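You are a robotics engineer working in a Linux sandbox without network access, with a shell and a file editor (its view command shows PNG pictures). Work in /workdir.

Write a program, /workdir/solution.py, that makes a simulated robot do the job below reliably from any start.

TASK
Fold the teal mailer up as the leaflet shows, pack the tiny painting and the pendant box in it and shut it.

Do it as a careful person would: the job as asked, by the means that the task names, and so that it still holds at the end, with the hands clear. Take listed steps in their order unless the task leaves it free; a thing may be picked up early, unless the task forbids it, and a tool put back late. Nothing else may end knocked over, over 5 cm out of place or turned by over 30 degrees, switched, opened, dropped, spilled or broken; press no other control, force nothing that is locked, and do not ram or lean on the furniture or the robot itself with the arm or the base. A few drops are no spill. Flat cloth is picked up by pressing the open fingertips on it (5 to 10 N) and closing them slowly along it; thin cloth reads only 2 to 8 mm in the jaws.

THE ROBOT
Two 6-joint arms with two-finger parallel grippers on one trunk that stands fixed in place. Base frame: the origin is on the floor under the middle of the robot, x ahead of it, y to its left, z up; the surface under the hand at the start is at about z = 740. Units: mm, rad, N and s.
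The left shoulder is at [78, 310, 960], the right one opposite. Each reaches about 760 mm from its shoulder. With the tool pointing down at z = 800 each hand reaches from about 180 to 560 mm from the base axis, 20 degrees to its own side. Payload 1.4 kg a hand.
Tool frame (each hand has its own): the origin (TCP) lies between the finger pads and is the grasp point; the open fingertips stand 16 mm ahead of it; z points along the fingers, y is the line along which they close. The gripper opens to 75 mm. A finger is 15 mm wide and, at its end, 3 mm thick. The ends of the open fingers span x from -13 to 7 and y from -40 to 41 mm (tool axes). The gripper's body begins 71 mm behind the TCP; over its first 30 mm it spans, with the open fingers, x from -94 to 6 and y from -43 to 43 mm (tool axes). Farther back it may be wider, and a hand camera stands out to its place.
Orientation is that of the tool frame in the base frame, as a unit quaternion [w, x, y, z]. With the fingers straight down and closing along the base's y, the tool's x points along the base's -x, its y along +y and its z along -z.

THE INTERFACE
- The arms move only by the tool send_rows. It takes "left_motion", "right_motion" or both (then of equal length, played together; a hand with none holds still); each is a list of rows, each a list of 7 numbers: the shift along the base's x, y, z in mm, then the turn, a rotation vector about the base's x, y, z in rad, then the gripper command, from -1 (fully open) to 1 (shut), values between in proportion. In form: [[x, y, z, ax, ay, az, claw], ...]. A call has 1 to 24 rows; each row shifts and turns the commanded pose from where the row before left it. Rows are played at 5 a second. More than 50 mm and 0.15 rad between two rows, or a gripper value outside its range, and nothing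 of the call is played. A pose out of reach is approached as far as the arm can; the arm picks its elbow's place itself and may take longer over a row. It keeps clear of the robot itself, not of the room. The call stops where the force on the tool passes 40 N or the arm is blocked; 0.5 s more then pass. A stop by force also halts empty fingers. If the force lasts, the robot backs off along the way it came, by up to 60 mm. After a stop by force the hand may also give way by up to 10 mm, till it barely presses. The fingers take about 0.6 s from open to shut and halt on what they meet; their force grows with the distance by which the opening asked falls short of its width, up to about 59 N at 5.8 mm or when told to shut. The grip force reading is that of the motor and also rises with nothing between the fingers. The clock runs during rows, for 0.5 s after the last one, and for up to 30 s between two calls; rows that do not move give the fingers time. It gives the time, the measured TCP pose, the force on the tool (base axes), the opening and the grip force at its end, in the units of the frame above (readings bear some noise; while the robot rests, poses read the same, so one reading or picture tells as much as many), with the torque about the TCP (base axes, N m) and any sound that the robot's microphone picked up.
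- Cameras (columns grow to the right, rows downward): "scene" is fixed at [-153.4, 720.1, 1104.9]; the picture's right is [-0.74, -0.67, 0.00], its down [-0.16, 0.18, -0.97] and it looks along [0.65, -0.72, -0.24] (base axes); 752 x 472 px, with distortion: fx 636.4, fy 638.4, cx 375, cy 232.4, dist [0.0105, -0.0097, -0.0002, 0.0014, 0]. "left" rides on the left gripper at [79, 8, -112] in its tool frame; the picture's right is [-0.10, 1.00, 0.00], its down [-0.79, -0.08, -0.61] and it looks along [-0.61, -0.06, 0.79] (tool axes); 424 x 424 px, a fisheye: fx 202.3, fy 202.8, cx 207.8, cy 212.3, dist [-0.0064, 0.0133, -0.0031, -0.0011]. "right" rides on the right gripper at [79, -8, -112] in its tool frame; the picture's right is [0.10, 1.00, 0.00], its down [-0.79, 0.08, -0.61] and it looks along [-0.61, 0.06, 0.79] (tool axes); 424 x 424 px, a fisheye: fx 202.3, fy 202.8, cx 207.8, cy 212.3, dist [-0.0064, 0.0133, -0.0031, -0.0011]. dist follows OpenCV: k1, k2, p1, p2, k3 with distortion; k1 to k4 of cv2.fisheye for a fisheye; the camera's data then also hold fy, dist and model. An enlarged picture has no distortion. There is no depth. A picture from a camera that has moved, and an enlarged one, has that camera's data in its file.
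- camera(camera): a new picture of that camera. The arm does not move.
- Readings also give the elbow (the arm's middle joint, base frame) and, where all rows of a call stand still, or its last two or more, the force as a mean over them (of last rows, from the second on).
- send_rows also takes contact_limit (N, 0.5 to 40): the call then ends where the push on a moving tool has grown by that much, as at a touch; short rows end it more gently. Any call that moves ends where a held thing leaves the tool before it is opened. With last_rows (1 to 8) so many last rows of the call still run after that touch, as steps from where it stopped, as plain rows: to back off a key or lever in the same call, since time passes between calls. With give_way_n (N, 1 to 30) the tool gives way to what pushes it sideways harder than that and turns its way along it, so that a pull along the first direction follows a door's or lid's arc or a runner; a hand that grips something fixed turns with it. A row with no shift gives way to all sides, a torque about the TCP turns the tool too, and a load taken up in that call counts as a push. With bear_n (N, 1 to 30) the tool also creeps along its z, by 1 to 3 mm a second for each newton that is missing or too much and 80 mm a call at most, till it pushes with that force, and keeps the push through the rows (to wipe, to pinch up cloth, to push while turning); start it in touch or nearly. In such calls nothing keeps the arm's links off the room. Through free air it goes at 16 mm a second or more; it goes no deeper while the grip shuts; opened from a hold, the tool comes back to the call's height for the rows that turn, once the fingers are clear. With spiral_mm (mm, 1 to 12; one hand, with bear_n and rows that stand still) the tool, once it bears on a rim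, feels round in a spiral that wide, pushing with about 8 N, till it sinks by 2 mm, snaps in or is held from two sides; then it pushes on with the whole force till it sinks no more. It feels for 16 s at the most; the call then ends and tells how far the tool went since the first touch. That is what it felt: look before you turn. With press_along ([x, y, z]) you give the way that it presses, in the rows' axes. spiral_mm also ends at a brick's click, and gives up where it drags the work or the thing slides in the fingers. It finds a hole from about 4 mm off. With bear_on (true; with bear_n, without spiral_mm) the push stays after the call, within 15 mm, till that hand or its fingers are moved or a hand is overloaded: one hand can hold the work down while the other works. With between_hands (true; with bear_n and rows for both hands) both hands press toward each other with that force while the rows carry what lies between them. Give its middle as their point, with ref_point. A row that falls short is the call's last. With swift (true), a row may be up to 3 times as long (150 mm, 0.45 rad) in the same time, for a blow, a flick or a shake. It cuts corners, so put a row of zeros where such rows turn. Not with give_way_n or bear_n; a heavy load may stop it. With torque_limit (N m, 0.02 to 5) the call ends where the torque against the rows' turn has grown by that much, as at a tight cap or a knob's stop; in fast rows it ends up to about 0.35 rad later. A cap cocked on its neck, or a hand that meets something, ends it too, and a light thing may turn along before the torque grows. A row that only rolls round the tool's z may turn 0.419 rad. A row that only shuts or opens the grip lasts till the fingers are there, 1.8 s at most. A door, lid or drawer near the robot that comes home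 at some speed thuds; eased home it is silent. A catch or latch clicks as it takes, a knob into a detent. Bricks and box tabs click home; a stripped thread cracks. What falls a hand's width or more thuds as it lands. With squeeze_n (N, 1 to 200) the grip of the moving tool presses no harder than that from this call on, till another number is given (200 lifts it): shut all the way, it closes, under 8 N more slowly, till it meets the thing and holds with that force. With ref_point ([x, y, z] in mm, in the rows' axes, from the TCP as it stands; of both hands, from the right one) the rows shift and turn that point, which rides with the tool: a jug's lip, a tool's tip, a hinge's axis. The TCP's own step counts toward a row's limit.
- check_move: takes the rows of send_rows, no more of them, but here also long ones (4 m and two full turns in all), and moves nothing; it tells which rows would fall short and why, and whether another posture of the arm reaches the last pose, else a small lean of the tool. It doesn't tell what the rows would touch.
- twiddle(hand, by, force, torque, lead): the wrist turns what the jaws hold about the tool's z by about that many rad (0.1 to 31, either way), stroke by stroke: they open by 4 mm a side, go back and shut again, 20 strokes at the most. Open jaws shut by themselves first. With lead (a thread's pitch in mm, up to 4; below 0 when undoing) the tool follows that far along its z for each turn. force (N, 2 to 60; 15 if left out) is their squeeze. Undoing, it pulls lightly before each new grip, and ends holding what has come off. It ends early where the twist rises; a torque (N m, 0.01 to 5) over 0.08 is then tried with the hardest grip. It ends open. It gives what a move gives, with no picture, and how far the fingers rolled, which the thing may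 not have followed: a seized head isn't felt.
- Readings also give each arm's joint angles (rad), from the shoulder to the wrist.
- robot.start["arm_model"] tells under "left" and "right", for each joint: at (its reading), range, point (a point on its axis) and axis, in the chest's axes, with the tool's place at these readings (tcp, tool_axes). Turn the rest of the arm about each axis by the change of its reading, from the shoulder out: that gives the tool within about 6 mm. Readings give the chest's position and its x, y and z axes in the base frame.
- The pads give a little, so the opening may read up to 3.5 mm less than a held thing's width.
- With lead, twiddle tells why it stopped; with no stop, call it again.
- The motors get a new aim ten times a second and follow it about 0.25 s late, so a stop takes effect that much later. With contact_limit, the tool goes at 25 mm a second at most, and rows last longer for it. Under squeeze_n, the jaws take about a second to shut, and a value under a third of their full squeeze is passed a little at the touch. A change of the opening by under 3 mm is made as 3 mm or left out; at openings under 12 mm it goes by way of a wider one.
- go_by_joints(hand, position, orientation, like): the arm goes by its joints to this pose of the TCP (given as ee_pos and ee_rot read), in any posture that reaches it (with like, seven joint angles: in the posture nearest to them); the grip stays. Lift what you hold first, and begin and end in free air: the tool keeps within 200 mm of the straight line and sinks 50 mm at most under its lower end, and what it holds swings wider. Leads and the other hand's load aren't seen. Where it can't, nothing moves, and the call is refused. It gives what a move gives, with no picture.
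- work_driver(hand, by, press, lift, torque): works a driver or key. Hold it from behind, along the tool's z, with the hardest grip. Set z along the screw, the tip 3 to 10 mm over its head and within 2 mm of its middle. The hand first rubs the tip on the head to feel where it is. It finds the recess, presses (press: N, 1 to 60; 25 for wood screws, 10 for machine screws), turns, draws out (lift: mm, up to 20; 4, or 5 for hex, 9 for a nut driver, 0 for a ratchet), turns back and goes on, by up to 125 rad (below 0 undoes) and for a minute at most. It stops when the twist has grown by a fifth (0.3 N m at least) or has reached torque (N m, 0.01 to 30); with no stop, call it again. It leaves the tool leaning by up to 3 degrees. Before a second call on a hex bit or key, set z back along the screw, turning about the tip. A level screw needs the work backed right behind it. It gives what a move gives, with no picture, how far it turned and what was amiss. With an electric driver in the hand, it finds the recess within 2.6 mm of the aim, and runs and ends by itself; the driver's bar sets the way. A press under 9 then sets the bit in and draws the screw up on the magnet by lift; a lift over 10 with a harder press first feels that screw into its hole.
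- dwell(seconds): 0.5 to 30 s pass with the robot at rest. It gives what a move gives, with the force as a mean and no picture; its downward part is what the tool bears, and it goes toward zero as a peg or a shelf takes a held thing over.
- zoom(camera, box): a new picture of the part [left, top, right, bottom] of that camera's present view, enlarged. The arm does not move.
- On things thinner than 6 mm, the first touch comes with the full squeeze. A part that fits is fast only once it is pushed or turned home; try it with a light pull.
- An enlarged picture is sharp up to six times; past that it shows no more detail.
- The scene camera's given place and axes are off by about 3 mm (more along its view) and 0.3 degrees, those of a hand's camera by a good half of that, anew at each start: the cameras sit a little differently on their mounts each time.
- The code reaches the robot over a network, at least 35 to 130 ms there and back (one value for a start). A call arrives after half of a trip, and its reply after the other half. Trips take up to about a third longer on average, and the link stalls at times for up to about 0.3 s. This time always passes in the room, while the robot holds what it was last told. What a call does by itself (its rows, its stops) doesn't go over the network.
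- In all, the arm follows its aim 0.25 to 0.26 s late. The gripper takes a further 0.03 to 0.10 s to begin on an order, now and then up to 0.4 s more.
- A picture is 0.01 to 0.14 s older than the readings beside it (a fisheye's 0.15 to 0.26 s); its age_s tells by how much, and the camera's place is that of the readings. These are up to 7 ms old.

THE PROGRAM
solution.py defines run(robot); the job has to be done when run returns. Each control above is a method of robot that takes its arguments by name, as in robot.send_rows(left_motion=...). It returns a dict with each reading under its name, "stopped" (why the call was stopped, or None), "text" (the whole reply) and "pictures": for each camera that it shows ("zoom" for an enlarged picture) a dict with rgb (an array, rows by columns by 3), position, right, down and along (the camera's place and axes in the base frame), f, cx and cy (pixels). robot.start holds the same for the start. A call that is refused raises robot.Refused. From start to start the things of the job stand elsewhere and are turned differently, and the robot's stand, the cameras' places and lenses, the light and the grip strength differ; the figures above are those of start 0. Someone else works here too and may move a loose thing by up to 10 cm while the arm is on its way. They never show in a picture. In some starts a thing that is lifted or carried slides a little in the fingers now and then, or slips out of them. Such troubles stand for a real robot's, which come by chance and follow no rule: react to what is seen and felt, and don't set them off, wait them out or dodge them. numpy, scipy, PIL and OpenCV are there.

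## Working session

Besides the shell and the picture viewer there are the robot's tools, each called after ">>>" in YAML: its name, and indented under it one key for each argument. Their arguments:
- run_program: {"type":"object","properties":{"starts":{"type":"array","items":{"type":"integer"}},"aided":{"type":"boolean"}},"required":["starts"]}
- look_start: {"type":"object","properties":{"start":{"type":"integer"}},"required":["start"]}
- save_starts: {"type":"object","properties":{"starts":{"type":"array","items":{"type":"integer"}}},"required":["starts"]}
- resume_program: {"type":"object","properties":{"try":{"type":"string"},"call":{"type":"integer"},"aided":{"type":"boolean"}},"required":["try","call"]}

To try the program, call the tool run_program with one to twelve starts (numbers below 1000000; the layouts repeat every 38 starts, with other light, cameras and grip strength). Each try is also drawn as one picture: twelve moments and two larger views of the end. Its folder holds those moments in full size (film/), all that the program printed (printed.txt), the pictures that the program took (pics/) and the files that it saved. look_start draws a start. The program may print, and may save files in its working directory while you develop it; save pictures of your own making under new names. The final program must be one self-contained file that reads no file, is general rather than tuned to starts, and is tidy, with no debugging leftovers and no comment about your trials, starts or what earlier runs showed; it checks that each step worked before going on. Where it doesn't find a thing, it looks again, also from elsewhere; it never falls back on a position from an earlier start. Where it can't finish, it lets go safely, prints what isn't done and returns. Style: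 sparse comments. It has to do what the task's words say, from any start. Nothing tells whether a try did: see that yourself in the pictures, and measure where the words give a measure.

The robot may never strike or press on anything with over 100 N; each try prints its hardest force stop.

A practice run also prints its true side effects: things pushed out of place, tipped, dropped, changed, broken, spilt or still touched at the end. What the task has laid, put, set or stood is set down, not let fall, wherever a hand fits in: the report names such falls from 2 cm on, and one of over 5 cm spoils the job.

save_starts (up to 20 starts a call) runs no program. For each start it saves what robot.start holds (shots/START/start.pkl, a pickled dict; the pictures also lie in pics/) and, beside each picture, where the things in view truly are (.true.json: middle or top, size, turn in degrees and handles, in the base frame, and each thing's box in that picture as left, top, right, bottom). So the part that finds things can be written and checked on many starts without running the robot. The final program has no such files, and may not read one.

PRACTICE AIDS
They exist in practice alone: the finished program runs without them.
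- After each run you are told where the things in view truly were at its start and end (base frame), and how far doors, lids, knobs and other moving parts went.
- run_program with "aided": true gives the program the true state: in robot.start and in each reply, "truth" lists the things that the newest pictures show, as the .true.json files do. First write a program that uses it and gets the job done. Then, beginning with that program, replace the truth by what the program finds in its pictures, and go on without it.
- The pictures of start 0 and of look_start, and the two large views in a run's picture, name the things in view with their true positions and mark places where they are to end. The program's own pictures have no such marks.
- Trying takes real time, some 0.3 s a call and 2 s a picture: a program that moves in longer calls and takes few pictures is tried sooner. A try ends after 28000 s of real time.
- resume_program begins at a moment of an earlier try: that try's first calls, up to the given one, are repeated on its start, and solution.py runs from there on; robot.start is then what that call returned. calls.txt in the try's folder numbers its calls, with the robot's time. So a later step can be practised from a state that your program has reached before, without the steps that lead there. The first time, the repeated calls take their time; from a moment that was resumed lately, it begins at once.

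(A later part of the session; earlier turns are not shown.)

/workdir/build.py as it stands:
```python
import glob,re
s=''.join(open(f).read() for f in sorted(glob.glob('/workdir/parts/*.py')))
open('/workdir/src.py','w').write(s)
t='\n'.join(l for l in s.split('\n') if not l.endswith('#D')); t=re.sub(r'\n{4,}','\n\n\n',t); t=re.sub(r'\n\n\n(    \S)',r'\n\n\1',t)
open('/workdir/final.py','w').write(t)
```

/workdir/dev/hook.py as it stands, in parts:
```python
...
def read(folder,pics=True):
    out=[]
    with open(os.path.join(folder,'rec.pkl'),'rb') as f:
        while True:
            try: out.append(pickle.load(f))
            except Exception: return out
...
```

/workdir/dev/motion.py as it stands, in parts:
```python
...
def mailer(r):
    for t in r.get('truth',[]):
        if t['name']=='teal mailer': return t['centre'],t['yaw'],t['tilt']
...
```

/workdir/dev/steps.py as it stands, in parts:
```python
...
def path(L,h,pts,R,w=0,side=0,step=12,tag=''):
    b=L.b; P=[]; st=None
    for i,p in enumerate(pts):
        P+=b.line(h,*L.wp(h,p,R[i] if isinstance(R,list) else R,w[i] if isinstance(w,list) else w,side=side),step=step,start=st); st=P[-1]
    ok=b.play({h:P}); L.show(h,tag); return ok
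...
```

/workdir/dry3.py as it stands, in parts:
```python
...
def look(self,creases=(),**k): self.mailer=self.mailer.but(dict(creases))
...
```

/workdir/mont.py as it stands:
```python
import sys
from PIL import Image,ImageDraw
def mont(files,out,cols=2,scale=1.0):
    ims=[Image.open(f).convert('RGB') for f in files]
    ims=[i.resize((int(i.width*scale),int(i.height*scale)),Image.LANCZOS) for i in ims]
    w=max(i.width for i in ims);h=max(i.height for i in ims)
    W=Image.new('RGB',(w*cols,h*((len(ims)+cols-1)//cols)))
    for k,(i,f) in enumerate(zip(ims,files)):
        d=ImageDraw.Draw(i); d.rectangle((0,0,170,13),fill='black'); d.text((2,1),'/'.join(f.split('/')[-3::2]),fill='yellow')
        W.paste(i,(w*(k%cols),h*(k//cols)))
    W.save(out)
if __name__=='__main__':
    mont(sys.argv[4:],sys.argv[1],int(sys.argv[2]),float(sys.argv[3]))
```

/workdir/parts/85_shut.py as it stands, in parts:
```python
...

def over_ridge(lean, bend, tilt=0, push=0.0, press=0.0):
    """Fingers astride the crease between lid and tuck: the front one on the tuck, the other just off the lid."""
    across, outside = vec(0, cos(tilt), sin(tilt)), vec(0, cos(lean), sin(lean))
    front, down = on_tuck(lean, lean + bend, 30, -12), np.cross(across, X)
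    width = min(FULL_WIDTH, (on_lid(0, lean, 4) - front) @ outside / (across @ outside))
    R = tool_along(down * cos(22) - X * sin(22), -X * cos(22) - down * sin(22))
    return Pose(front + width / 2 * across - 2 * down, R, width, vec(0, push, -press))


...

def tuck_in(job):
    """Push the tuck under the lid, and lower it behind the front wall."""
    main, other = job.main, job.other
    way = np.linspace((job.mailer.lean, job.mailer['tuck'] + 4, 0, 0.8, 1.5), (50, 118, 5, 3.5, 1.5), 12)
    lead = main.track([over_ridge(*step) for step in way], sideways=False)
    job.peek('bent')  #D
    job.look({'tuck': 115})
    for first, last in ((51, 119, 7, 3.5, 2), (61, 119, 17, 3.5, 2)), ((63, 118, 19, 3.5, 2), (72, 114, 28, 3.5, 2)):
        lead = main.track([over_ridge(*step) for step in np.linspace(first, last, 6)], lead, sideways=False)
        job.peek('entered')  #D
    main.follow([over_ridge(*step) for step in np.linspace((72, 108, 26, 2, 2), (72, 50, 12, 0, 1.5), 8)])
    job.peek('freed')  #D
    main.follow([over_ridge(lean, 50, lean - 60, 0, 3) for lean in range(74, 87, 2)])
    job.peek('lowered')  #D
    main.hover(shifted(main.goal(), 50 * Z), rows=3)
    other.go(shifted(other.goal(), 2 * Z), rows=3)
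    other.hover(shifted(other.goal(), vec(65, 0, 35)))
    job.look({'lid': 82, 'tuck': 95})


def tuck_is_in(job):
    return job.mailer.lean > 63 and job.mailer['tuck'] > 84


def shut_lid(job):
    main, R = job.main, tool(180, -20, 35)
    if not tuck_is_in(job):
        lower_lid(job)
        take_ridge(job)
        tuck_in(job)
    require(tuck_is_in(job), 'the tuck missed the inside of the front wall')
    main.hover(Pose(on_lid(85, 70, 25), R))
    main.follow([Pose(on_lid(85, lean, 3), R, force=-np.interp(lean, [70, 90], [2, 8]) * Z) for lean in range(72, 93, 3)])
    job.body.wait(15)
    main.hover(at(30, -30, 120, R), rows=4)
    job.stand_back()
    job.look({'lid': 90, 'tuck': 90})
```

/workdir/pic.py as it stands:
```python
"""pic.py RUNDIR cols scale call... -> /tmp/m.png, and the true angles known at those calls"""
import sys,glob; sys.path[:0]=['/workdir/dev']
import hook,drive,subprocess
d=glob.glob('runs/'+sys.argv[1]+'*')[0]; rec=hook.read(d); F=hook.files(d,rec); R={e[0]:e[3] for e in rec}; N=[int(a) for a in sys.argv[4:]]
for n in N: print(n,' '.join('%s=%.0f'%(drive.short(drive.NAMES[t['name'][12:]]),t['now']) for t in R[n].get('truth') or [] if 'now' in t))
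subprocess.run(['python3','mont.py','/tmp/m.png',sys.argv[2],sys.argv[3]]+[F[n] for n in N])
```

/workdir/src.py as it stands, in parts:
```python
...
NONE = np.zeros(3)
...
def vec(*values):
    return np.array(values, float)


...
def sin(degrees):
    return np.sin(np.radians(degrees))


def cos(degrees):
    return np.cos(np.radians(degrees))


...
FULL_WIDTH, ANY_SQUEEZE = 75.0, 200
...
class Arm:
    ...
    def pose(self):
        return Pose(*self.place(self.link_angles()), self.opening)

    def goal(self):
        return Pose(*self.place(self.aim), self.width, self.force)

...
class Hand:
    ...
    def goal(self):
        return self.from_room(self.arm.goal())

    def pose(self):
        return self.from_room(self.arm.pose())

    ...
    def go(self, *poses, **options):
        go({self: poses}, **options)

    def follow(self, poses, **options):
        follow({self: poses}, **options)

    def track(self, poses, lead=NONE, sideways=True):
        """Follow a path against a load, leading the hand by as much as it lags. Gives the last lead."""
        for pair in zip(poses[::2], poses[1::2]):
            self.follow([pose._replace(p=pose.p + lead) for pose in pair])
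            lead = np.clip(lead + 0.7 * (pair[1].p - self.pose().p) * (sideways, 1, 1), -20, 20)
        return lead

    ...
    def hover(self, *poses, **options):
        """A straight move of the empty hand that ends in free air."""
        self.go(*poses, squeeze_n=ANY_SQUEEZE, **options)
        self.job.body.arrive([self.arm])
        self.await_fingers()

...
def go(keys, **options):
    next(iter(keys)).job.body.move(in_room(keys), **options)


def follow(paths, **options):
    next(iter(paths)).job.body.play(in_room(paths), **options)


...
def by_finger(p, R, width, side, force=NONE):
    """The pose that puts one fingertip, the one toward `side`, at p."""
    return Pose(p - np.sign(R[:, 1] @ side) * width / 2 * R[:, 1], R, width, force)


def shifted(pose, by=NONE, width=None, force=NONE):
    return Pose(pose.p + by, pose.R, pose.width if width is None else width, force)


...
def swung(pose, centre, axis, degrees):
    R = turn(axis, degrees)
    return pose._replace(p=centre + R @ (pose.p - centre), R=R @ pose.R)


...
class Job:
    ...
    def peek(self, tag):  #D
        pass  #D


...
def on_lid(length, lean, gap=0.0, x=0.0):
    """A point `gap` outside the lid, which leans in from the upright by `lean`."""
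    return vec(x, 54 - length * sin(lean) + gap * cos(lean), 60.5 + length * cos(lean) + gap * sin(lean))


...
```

```bash
cd /workdir; cat runs/080_start65/log.txt | cut -c1-200
```

```text
resumed /workdir/runs/077_start65/state_568.key.npy 0.0
568 == crease_tuck t=824
577   peek tuck held d[-3 1 -0] t1 lid=12 w-=58 front=90 | L[ 34  20 182] e[-1 -2 -3] w3 R[ 89  17 108] e[-1 -2 -3] w3
579   peek tuck d[-3 -3 1] t7 tuck=100 w+=59 lid=-11 | L[ 34  70 164] e[-1  1  4] w3 R[ 90  54 117] e[ 1 -3 -5] w3
582   peek tuck d[-5 -1 -0] t0 tuck=62 w+=57 lid=11 | L[ 32   9 170] e[-3  0  1] w3 R[ 91  18 107] e[ 1 -4 -6] w3
598   look [426, 0, -93] t0 tuck=59 w+=60 lid=4 | err 0.3 0.2 -0.1 
599 == shut_lid t=880
603   peek forks d[-0 -0 0] t0 tuck=85 lid=12 | L[ 81  10 131] e[-2 -2 -2] w75 R[ 82  11 130] e[ 0 -1 -2] w75
605   peek forks d[5 -5 0] t0 tuck=82 w+=98 lid=15 w-=87 | L[ 55   7 130] e[ 1 -6 -3] w75 R[ 56  10 130] e[ 2 -3 -3] w75
607   peek forks d[12 -4 1] t0 tuck=78 w+=103 lid=40 w-=96 back=91 | L[ 52 -28 109] e[-7 -5  2] w57 R[ 54 -26 109] e[-5 -3  2] w56
609   peek forks d[17 -3 1] t0 tuck=80 w+=86 lid=36 w-=87 | L[ 79 -28 108] e[-2 -5  1] w58 R[ 79 -24 109] e[-2 -1  1] w56
613   look [443, -3, -92] t0  | err 0.8 0.7 -0.1 
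618   look [443, -3, -92] t0 tuck=83 lid=42 | err -0.3 0.4 -0.1 
625   look [443, -2, -92] t0  | err 0.2 0.6 -0.3 
627   peek taken d[-0 -1 0] t0  | L[-12 -24 121] e[ 0 -5 -3] w45 R[ 78 -59  91] e[-1 -1  0] w56
633   look [444, -3, -92] t0  | err 0.9 1.4 0.2 
640   look [444, -3, -92] t0 w+=88 | err -0.0 0.2 0.3 
647   peek bent d[0 -0 -0] t0 tuck=119 lid=47 | L[-10 -10 102] e[2 3 5] w46 R[ 86 -11  60] e[ 2 -2 -4] w0
651   look [444, -3, -92] t0  | err 1.1 0.1 0.4 
655   peek entered d[-1 -0 -0] t0 tuck=127 lid=49 | L[-12 -13  94] e[ 0 17 12] w43 R[ 86 -13  60] e[ 2 -2 -4] w0
659   peek entered d[-1 -0 -0] t0 lid=60 w-=88 | L[-13 -20  79] e[-1 25 21] w44 R[ 86 -13  60] e[ 2 -2 -4] w0
661   peek freed d[-2 -0 1] t0 tuck=106 lid=54 | L[-13 -27  94] e[-1 20  8] w50 R[ 86 -12  60] e[ 2 -2 -4] w0
663   peek lowered d[-2 -0 1] t0 tuck=102 lid=60 front=91 | L[-14 -36  84] e[-2 14 23] w51 R[ 86 -12  60] e[ 2 -2 -4] w0
672   look [443, -3, -91] t0 tuck=82 lid=48 | err 0.6 0.8 -0.4 
TROUBLE the tuck missed the inside of the front wall shut_lid:2022 require:23
673   peek trouble d[-1 -1 0] t0  | L[-13 -43 115] e[-1  6  5] w50 R[151  -8 103] e[2 1 2] w0
STOPPED 673
```

```bash
cd /workdir && cat > fr.py <<'E'
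import sys,glob; sys.path[:0]=['/workdir/dev']
import hook
rec=hook.read(glob.glob('runs/'+sys.argv[1]+'*')[0]); a,b=map(int,sys.argv[2:4])
for e in rec:
    if a<=e[0]<=b and e[1] in('send_rows','dwell'):
        r=e[3]; print(e[0],e[1][:5],*(x for s in('left','right') for x in(s[0],r[s+'_ee_pos'],r[s+'_wrist_force'],r[s+'_gripper_width'],r[s+'_grasp_force'])),r['stopped'] or '',r.get('heard',''))
E
python3 fr.py 080 638 664; python3 pic.py 080_start65 2 1.0 647 655 659 663
```

```text
641 send_ l [419.2, -9.3, 877.2] [1.8, -1.6, 2.9] 45.6 1.0 r [426.3, -98.1, 809.0] [-0.5, -1.2, 15.9] 0.0 43.4  
642 send_ l [423.5, -8.4, 874.7] [1.3, -1.1, 2.3] 48.6 0.7 r [426.3, -98.1, 809.0] [0.7, -0.4, 16.5] 0.0 43.4  
643 send_ l [426.9, -8.6, 870.9] [0.3, -1.1, 2.5] 48.9 1.2 r [426.4, -98.1, 809.0] [-0.1, -1.4, 16.3] 0.0 43.8  
644 send_ l [429.4, -9.4, 866.4] [0.6, -1.5, 3.5] 45.9 1.3 r [426.4, -98.0, 809.0] [-1.1, -1.9, 15.8] 0.0 42.8  
645 send_ l [431.1, -9.5, 862.4] [0.3, -0.8, 3.8] 45.9 1.3 r [426.4, -98.0, 809.0] [-1.0, -0.9, 16.0] 0.0 43.3  
646 send_ l [431.3, -9.9, 860.8] [-0.7, -0.8, 3.3] 45.9 1.3 r [426.4, -98.0, 809.0] [-0.3, -0.9, 16.1] 0.0 43.7  
648 dwell l [431.8, -9.9, 860.9] [0.3, 0.3, 2.7] 45.9 1.3 r [426.4, -98.0, 808.9] [-0.3, 0.4, 14.9] 0.0 43.4  
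652 send_ l [430.4, -10.9, 858.6] [-0.2, -1.7, 3.0] 43.2 2.0 r [426.5, -98.0, 808.9] [-0.2, -1.3, 16.6] 0.0 44.4  
653 send_ l [427.8, -12.0, 856.6] [1.5, -0.8, 2.9] 43.2 0.3 r [426.5, -97.9, 808.9] [-0.3, -1.0, 16.3] 0.0 43.6  
654 send_ l [424.5, -12.4, 852.7] [1.7, -1.6, 3.1] 43.2 1.6 r [426.5, -97.9, 808.9] [-0.6, -0.1, 15.5] 0.0 43.6  
656 send_ l [420.1, -12.5, 847.8] [1.7, -1.2, 2.1] 43.2 1.9 r [426.5, -97.9, 808.9] [-0.4, -0.2, 16.2] 0.0 44.0  
657 send_ l [416.5, -12.8, 842.4] [1.8, -1.3, 2.7] 43.5 2.3 r [426.4, -97.9, 808.9] [-0.2, -1.3, 16.7] 0.0 43.7  
658 send_ l [413.7, -12.9, 837.3] [1.7, -1.2, 1.3] 43.5 2.8 r [426.4, -97.9, 808.9] [-0.8, -0.7, 16.7] 0.0 43.9  
660 send_ l [411.4, -11.4, 850.9] [-0.3, 0.7, 1.8] 50.4 2.6 r [426.5, -97.7, 809.0] [0.6, -0.9, 16.2] 0.0 43.4  
662 send_ l [398.8, -12.7, 842.0] [-0.4, 2.2, 11.8] 51.0 5.3 r [426.6, -97.7, 808.9] [0.1, -0.8, 15.9] 0.0 44.0  
664 send_ l [393.3, -11.6, 873.6] [0.0, 0.4, -1.1] 49.8 0.1 r [426.5, -97.7, 808.9] [-0.5, -1.3, 15.3] 0.0 43.4  
647 tuck=119 t+=91 w+=88 lid=47 o+=90 i+=88 w-=88 front=90 t-=92 back=91 i-=88 o-=90
655 tuck=127 t+=91 w+=88 lid=49 o+=90 i+=88 front=90 w-=88 back=91 t-=92 i-=88 o-=90
659 tuck=126 t+=91 w+=89 lid=60 o+=90 i+=88 front=90 w-=88 back=91 t-=92 i-=88 o-=90
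663 tuck=102 t+=91 w+=89 o+=90 i+=88 lid=60 front=91 w-=88 t-=92 back=91 i-=88 o-=90
```

View /tmp/m.png

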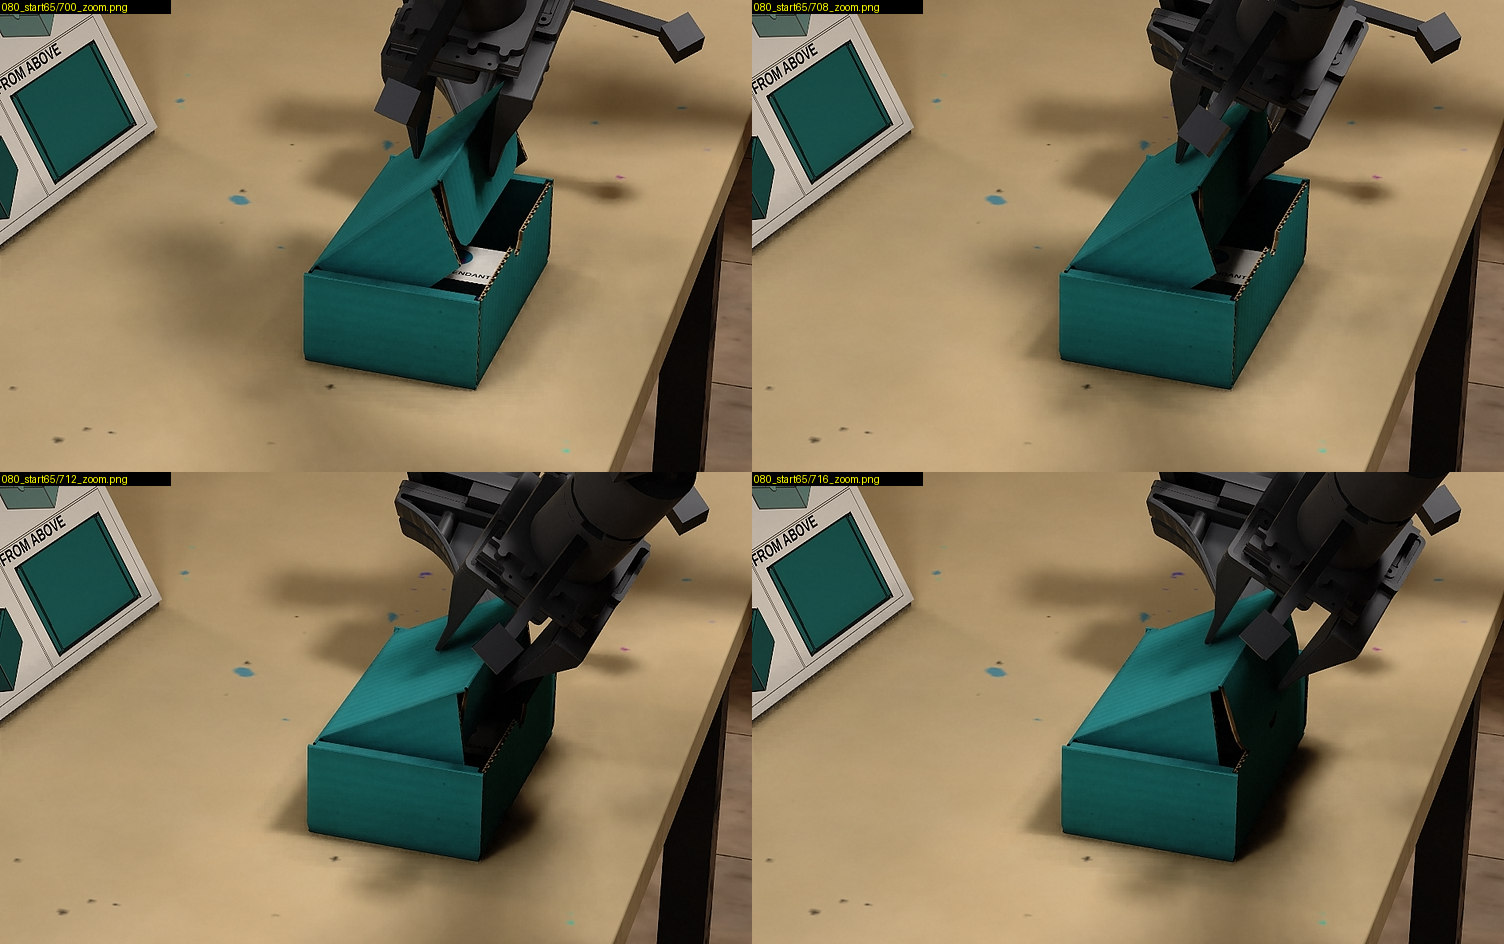

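```bash
cd /workdir
python3 - <<'E'
s=open('parts/85_shut.py').read()
a=s.index('def tuck_in'); b=s.index('def tuck_is_in')
s=s[:a]+'''def tuck_in(job):
    """Push the tuck under the lid, and lower it behind the front wall."""
    main = job.main

    def lead_on(first, last, rows, lead):
        return main.track([over_ridge(*step) for step in np.linspace(first, last, rows)], lead, sideways=False)

    lead = lead_on((job.mailer.lean, job.mailer['tuck'] + 4, 0, 0.8, 1.5, 8), (50, 114, 3, 3.2, 1.5, 4), 10, NONE)
    job.peek('bent')  #D
    job.look({'tuck': 114})
    lead = lead_on((51, 116, 5, 2.5, 2, 2), (58, 116, 12, 1.2, 2.5, 1.5), 6, lead)
    job.peek('entering')  #D
    lean, missing = 58, 14
    for _ in range(3):
        lead = lead_on((lean + 2, 116, lean - 44, 1.2, 2.5, 1.5), (lean + missing, 114, 26, 1.2, 2.5, 1.5), 6, lead)
        job.peek('entered')  #D
        job.look({'lid': 68, 'tuck': 110})
        lean, missing = lean + missing, min(70 - job.mailer.lean, 8)
        if missing < 4:
            break


def leave_ridge(job):
    """Let the tuck spring against the wall, while the finger on the lid presses on."""
    main, other = job.main, job.other
    grip = main.pose()._replace(R=main.goal().R)
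    finger, level = grip.p + grip.width / 2 * vec(0, cos(26), sin(26)), over_ridge(45, 62).R
    press = [by_finger(swung(grip._replace(p=finger), on_lid(0, 0), X, a).p, level, FULL_WIDTH, Y, -4 * Z)
             for a in range(2, 20, 3)]
    main.go(press[0], rows=4)
    job.peek('freed')  #D
    main.follow(press[1:])
    job.peek('lowered')  #D
    main.hover(shifted(press[0], 40 * Z), rows=3)
    other.go(shifted(other.goal(), 2 * Z), rows=3)
    other.hover(shifted(other.goal(), vec(65, 0, 35)))
    job.look({'lid': 82, 'tuck': 95})


'''+s[b:]
s=s.replace("def over_ridge(lean, bend, tilt=0, push=0.0, press=0.0):","def over_ridge(lean, bend, tilt=0, push=0.0, press=0.0, gap=8):").replace("the other just off the lid","the other `gap` off the lid").replace("(on_lid(0, lean, 4) - front)","(on_lid(0, lean, gap) - front)")
s=s.replace("        tuck_in(job)\n","        tuck_in(job)\n        leave_ridge(job)\n")
open('parts/85_shut.py','w').write(s)
E
python3 build.py && python3 dry3.py "[(395,0,290,760)]" | tail -1
```

```text
  shut_lid           reach 0.42 plat 96 table 17 xmax 546 gap 49 rows 164
```

>>> resume_program:
  try: "077_start65"
  call: 568
  aided: true

```text
start 65: the program ran to its end; ended at 984 s after 127 calls; force stops 0; side effects: none; picture: runs/081_start65/film.png
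truly, at the start (base frame, mm): teal mailer middle [550.0, 79.0, 741.0], turned 47.0 degrees; tiny painting middle [580.0, 404.0, 748.0], turned -61.0 degrees; teal mailer inside top [547.0, 82.0, 743.0], turned 47.0 degrees; pendant box middle [597.0, -239.0, 749.0], turned 179.0 degrees; teal mailer tuck flap middle [371.0, 245.0, 741.0], turned to -0.0 degrees (shut 90.0, open 0.0); teal mailer right lid wing middle [495.0, 264.0, 741.0], turned to 0.0 degrees (shut 90.0, open 0.0); teal mailer lid middle [429.0, 192.0, 741.0], turned to -0.0 degrees (shut 90.0, open 0.0)
truly, at the end (base frame, mm): teal mailer middle [439.0, 3.0, 741.0], turned -90.0 degrees; teal mailer left wall top middle [439.0, 88.0, 800.0], turned to 91.6 degrees (shut 90.0, open 0.0); teal mailer right wall top middle [438.0, -83.0, 800.0], turned to 91.1 degrees (shut 90.0, open 0.0); teal mailer left outer wall middle [439.0, 91.0, 771.0], turned to 89.5 degrees (shut 90.0, open 0.0); teal mailer right outer wall middle [438.0, -86.0, 771.0], turned to 89.5 degrees (shut 90.0, open 0.0); teal mailer left lid wing middle [440.0, 80.0, 777.0], turned to 88.9 degrees (shut 90.0, open 0.0); teal mailer left inner wall middle [439.0, 84.0, 771.0], turned to 87.7 degrees (shut 90.0, open 0.0); teal mailer right lid wing middle [439.0, -75.0, 777.0], turned to 88.9 degrees (shut 90.0, open 0.0); teal mailer right inner wall middle [438.0, -79.0, 771.0], turned to 88.3 degrees (shut 90.0, open 0.0); teal mailer lid middle [439.0, 3.0, 798.0], turned to 91.5 degrees (shut 90.0, open 0.0); teal mailer front wall middle [384.0, 3.0, 771.0], turned to 89.4 degrees (shut 90.0, open 0.0); teal mailer tuck flap middle [387.0, 3.0, 770.0], turned to 88.1 degrees (shut 90.0, open 0.0); teal mailer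 back wall middle [492.0, 2.0, 771.0], turned to 91.1 degrees (shut 90.0, open 0.0)
truly, parts that move: teal mailer tuck flap turns from 90 (shut) to 0 (open) degrees: -0 at the start, -1 to 129.5 on the way, 88.1 at the end; teal mailer right lid wing turns from 90 (shut) to 0 (open) degrees: 0 at the start, 0 to 100.6 on the way, 88.9 at the end; teal mailer lid turns from 90 (shut) to 0 (open) degrees: -0 at the start, -10.6 to 91.5 on the way, 91.5 at the end; teal mailer left lid wing turns from 90 (shut) to 0 (open) degrees: 59.3 at the start, 57.4 to 99.4 on the way, 88.9 at the end; teal mailer right wall top turns from 90 (shut) to 0 (open) degrees: 89.5 at the start, 89.5 to 91.5 on the way, 91.1 at the end; teal mailer left wall top turns from 90 (shut) to 0 (open) degrees: 91.6 at the start, 91.6 to 91.6 on the way, 91.6 at the end; teal mailer right outer wall turns from 90 (shut) to 0 (open) degrees: 89.5 at the start, 89.5 to 90.4 on the way, 89.5 at the end; teal mailer right inner wall turns from 90 (shut) to 0 (open) degrees: 89.8 at the start, 88.3 to 89.8 on the way, 88.3 at the end
```

```bash
cd /workdir; sed -n '/== shut_lid/,$p' runs/081_start65/log.txt | cut -c1-200
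```

```text
599 == shut_lid t=880
603   peek forks d[-0 -1 -1] t0 tuck=85 lid=12 | L[ 82  11 131] e[-1 -2 -1] w75 R[ 82  12 131] e[ 0  0 -1] w75
605   peek forks d[5 -3 0] t0 tuck=82 w+=97 lid=14 w-=92 | L[ 53   9 131] e[-1 -4 -2] w75 R[ 55  10 131] e[ 1 -2 -2] w75
607   peek forks d[12 -3 0] t0 tuck=79 w+=101 lid=40 w-=99 back=91 | L[ 52 -28 109] e[-7 -5  1] w55 R[ 55 -26 109] e[-4 -3  1] w56
609   peek forks d[17 -2 0] t0 w+=86 lid=36 w-=87 | L[ 79 -27 109] e[-2 -4  1] w55 R[ 79 -23 109] e[-2  0  2] w56
613   look [444, -1, -93] t0  | err 1.2 0.0 -0.1 
618   look [444, -1, -93] t0 tuck=83 lid=42 | err -0.5 -0.2 -0.1 
625   look [444, -1, -93] t0  | err 0.1 0.5 -0.3 
627   peek taken d[-0 -1 0] t0  | L[-10 -21 120] e[ 2 -5 -4] w52 R[ 79 -59  91] e[-2  0  0] w56
633   look [444, -2, -93] t0  | err 0.7 1.2 0.0 
640   look [445, -2, -93] t0 w+=88 | err 0.3 -0.2 0.2 
646   peek bent d[-0 0 -0] t0 tuck=120 lid=44 | L[ -8  -8 104] e[4 4 6] w46 R[ 85 -16  60] e[ 2 -5 -4] w0
650   look [445, -2, -93] t0  | err 0.7 -0.3 0.2 tuck+8
654   peek entering d[-1 0 -0] t0 tuck=129 lid=50 | L[-10 -13  92] e[ 2 19  6] w42 R[ 85 -16  61] e[ 1 -5 -3] w0
658   peek entered d[-3 1 1] t0 tuck=126 lid=63 w-=88 | L[-11 -24  78] e[ 1 22 16] w42 R[ 85 -16  60] e[ 1 -5 -4] w0
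662   look [443, -1, -92] t0  | err -1.2 -1.3 0.5 tuck+16
666   peek entered d[1 1 0] t0 tuck=115 lid=75 | L[-11 -24  65] e[ 1 18 17] w48 R[ 84 -14  60] e[ 1 -4 -4] w0
670   look [443, -1, -91] t0  | err -1.1 -1.4 -0.6 tuck+20
672   peek freed d[-1 2 1] t0 tuck=102 lid=70 | L[-11 -20  73] e[ 1 21  0] w75 R[ 84 -14  60] e[ 1 -5 -4] w0
674   peek lowered d[-1 2 1] t0 tuck=97 lid=81 | L[-10 -25  66] e[ 1 19  8] w75 R[ 84 -14  60] e[ 1 -4 -4] w0
683   look [441, -1, -91] t0  | err -0.4 -0.0 0.2 
695   look [440, 1, -90] t0 tuck=88 lid=92 | err 1.2 0.3 -0.4 
END 695 t=983
```

```bash
cd /workdir && wc -l parts/*.py && cat solution.py
```

```text
  374 parts/10_base.py
  110 parts/20_mailer.py
  228 parts/30_vision.py
  135 parts/35_table.py
  100 parts/40_eyes.py
  124 parts/50_hand.py
   85 parts/60_job.py
  133 parts/65_goods.py
  140 parts/70_drag.py
  154 parts/75_walls.py
  232 parts/80_sides.py
  233 parts/85_shut.py
   46 parts/90_run.py
 2094 total
import sys; sys.path[:0]=['/workdir/dev','/workdir']
import src, drive
def run(robot): drive.drive(robot,src,troubles=1)
```

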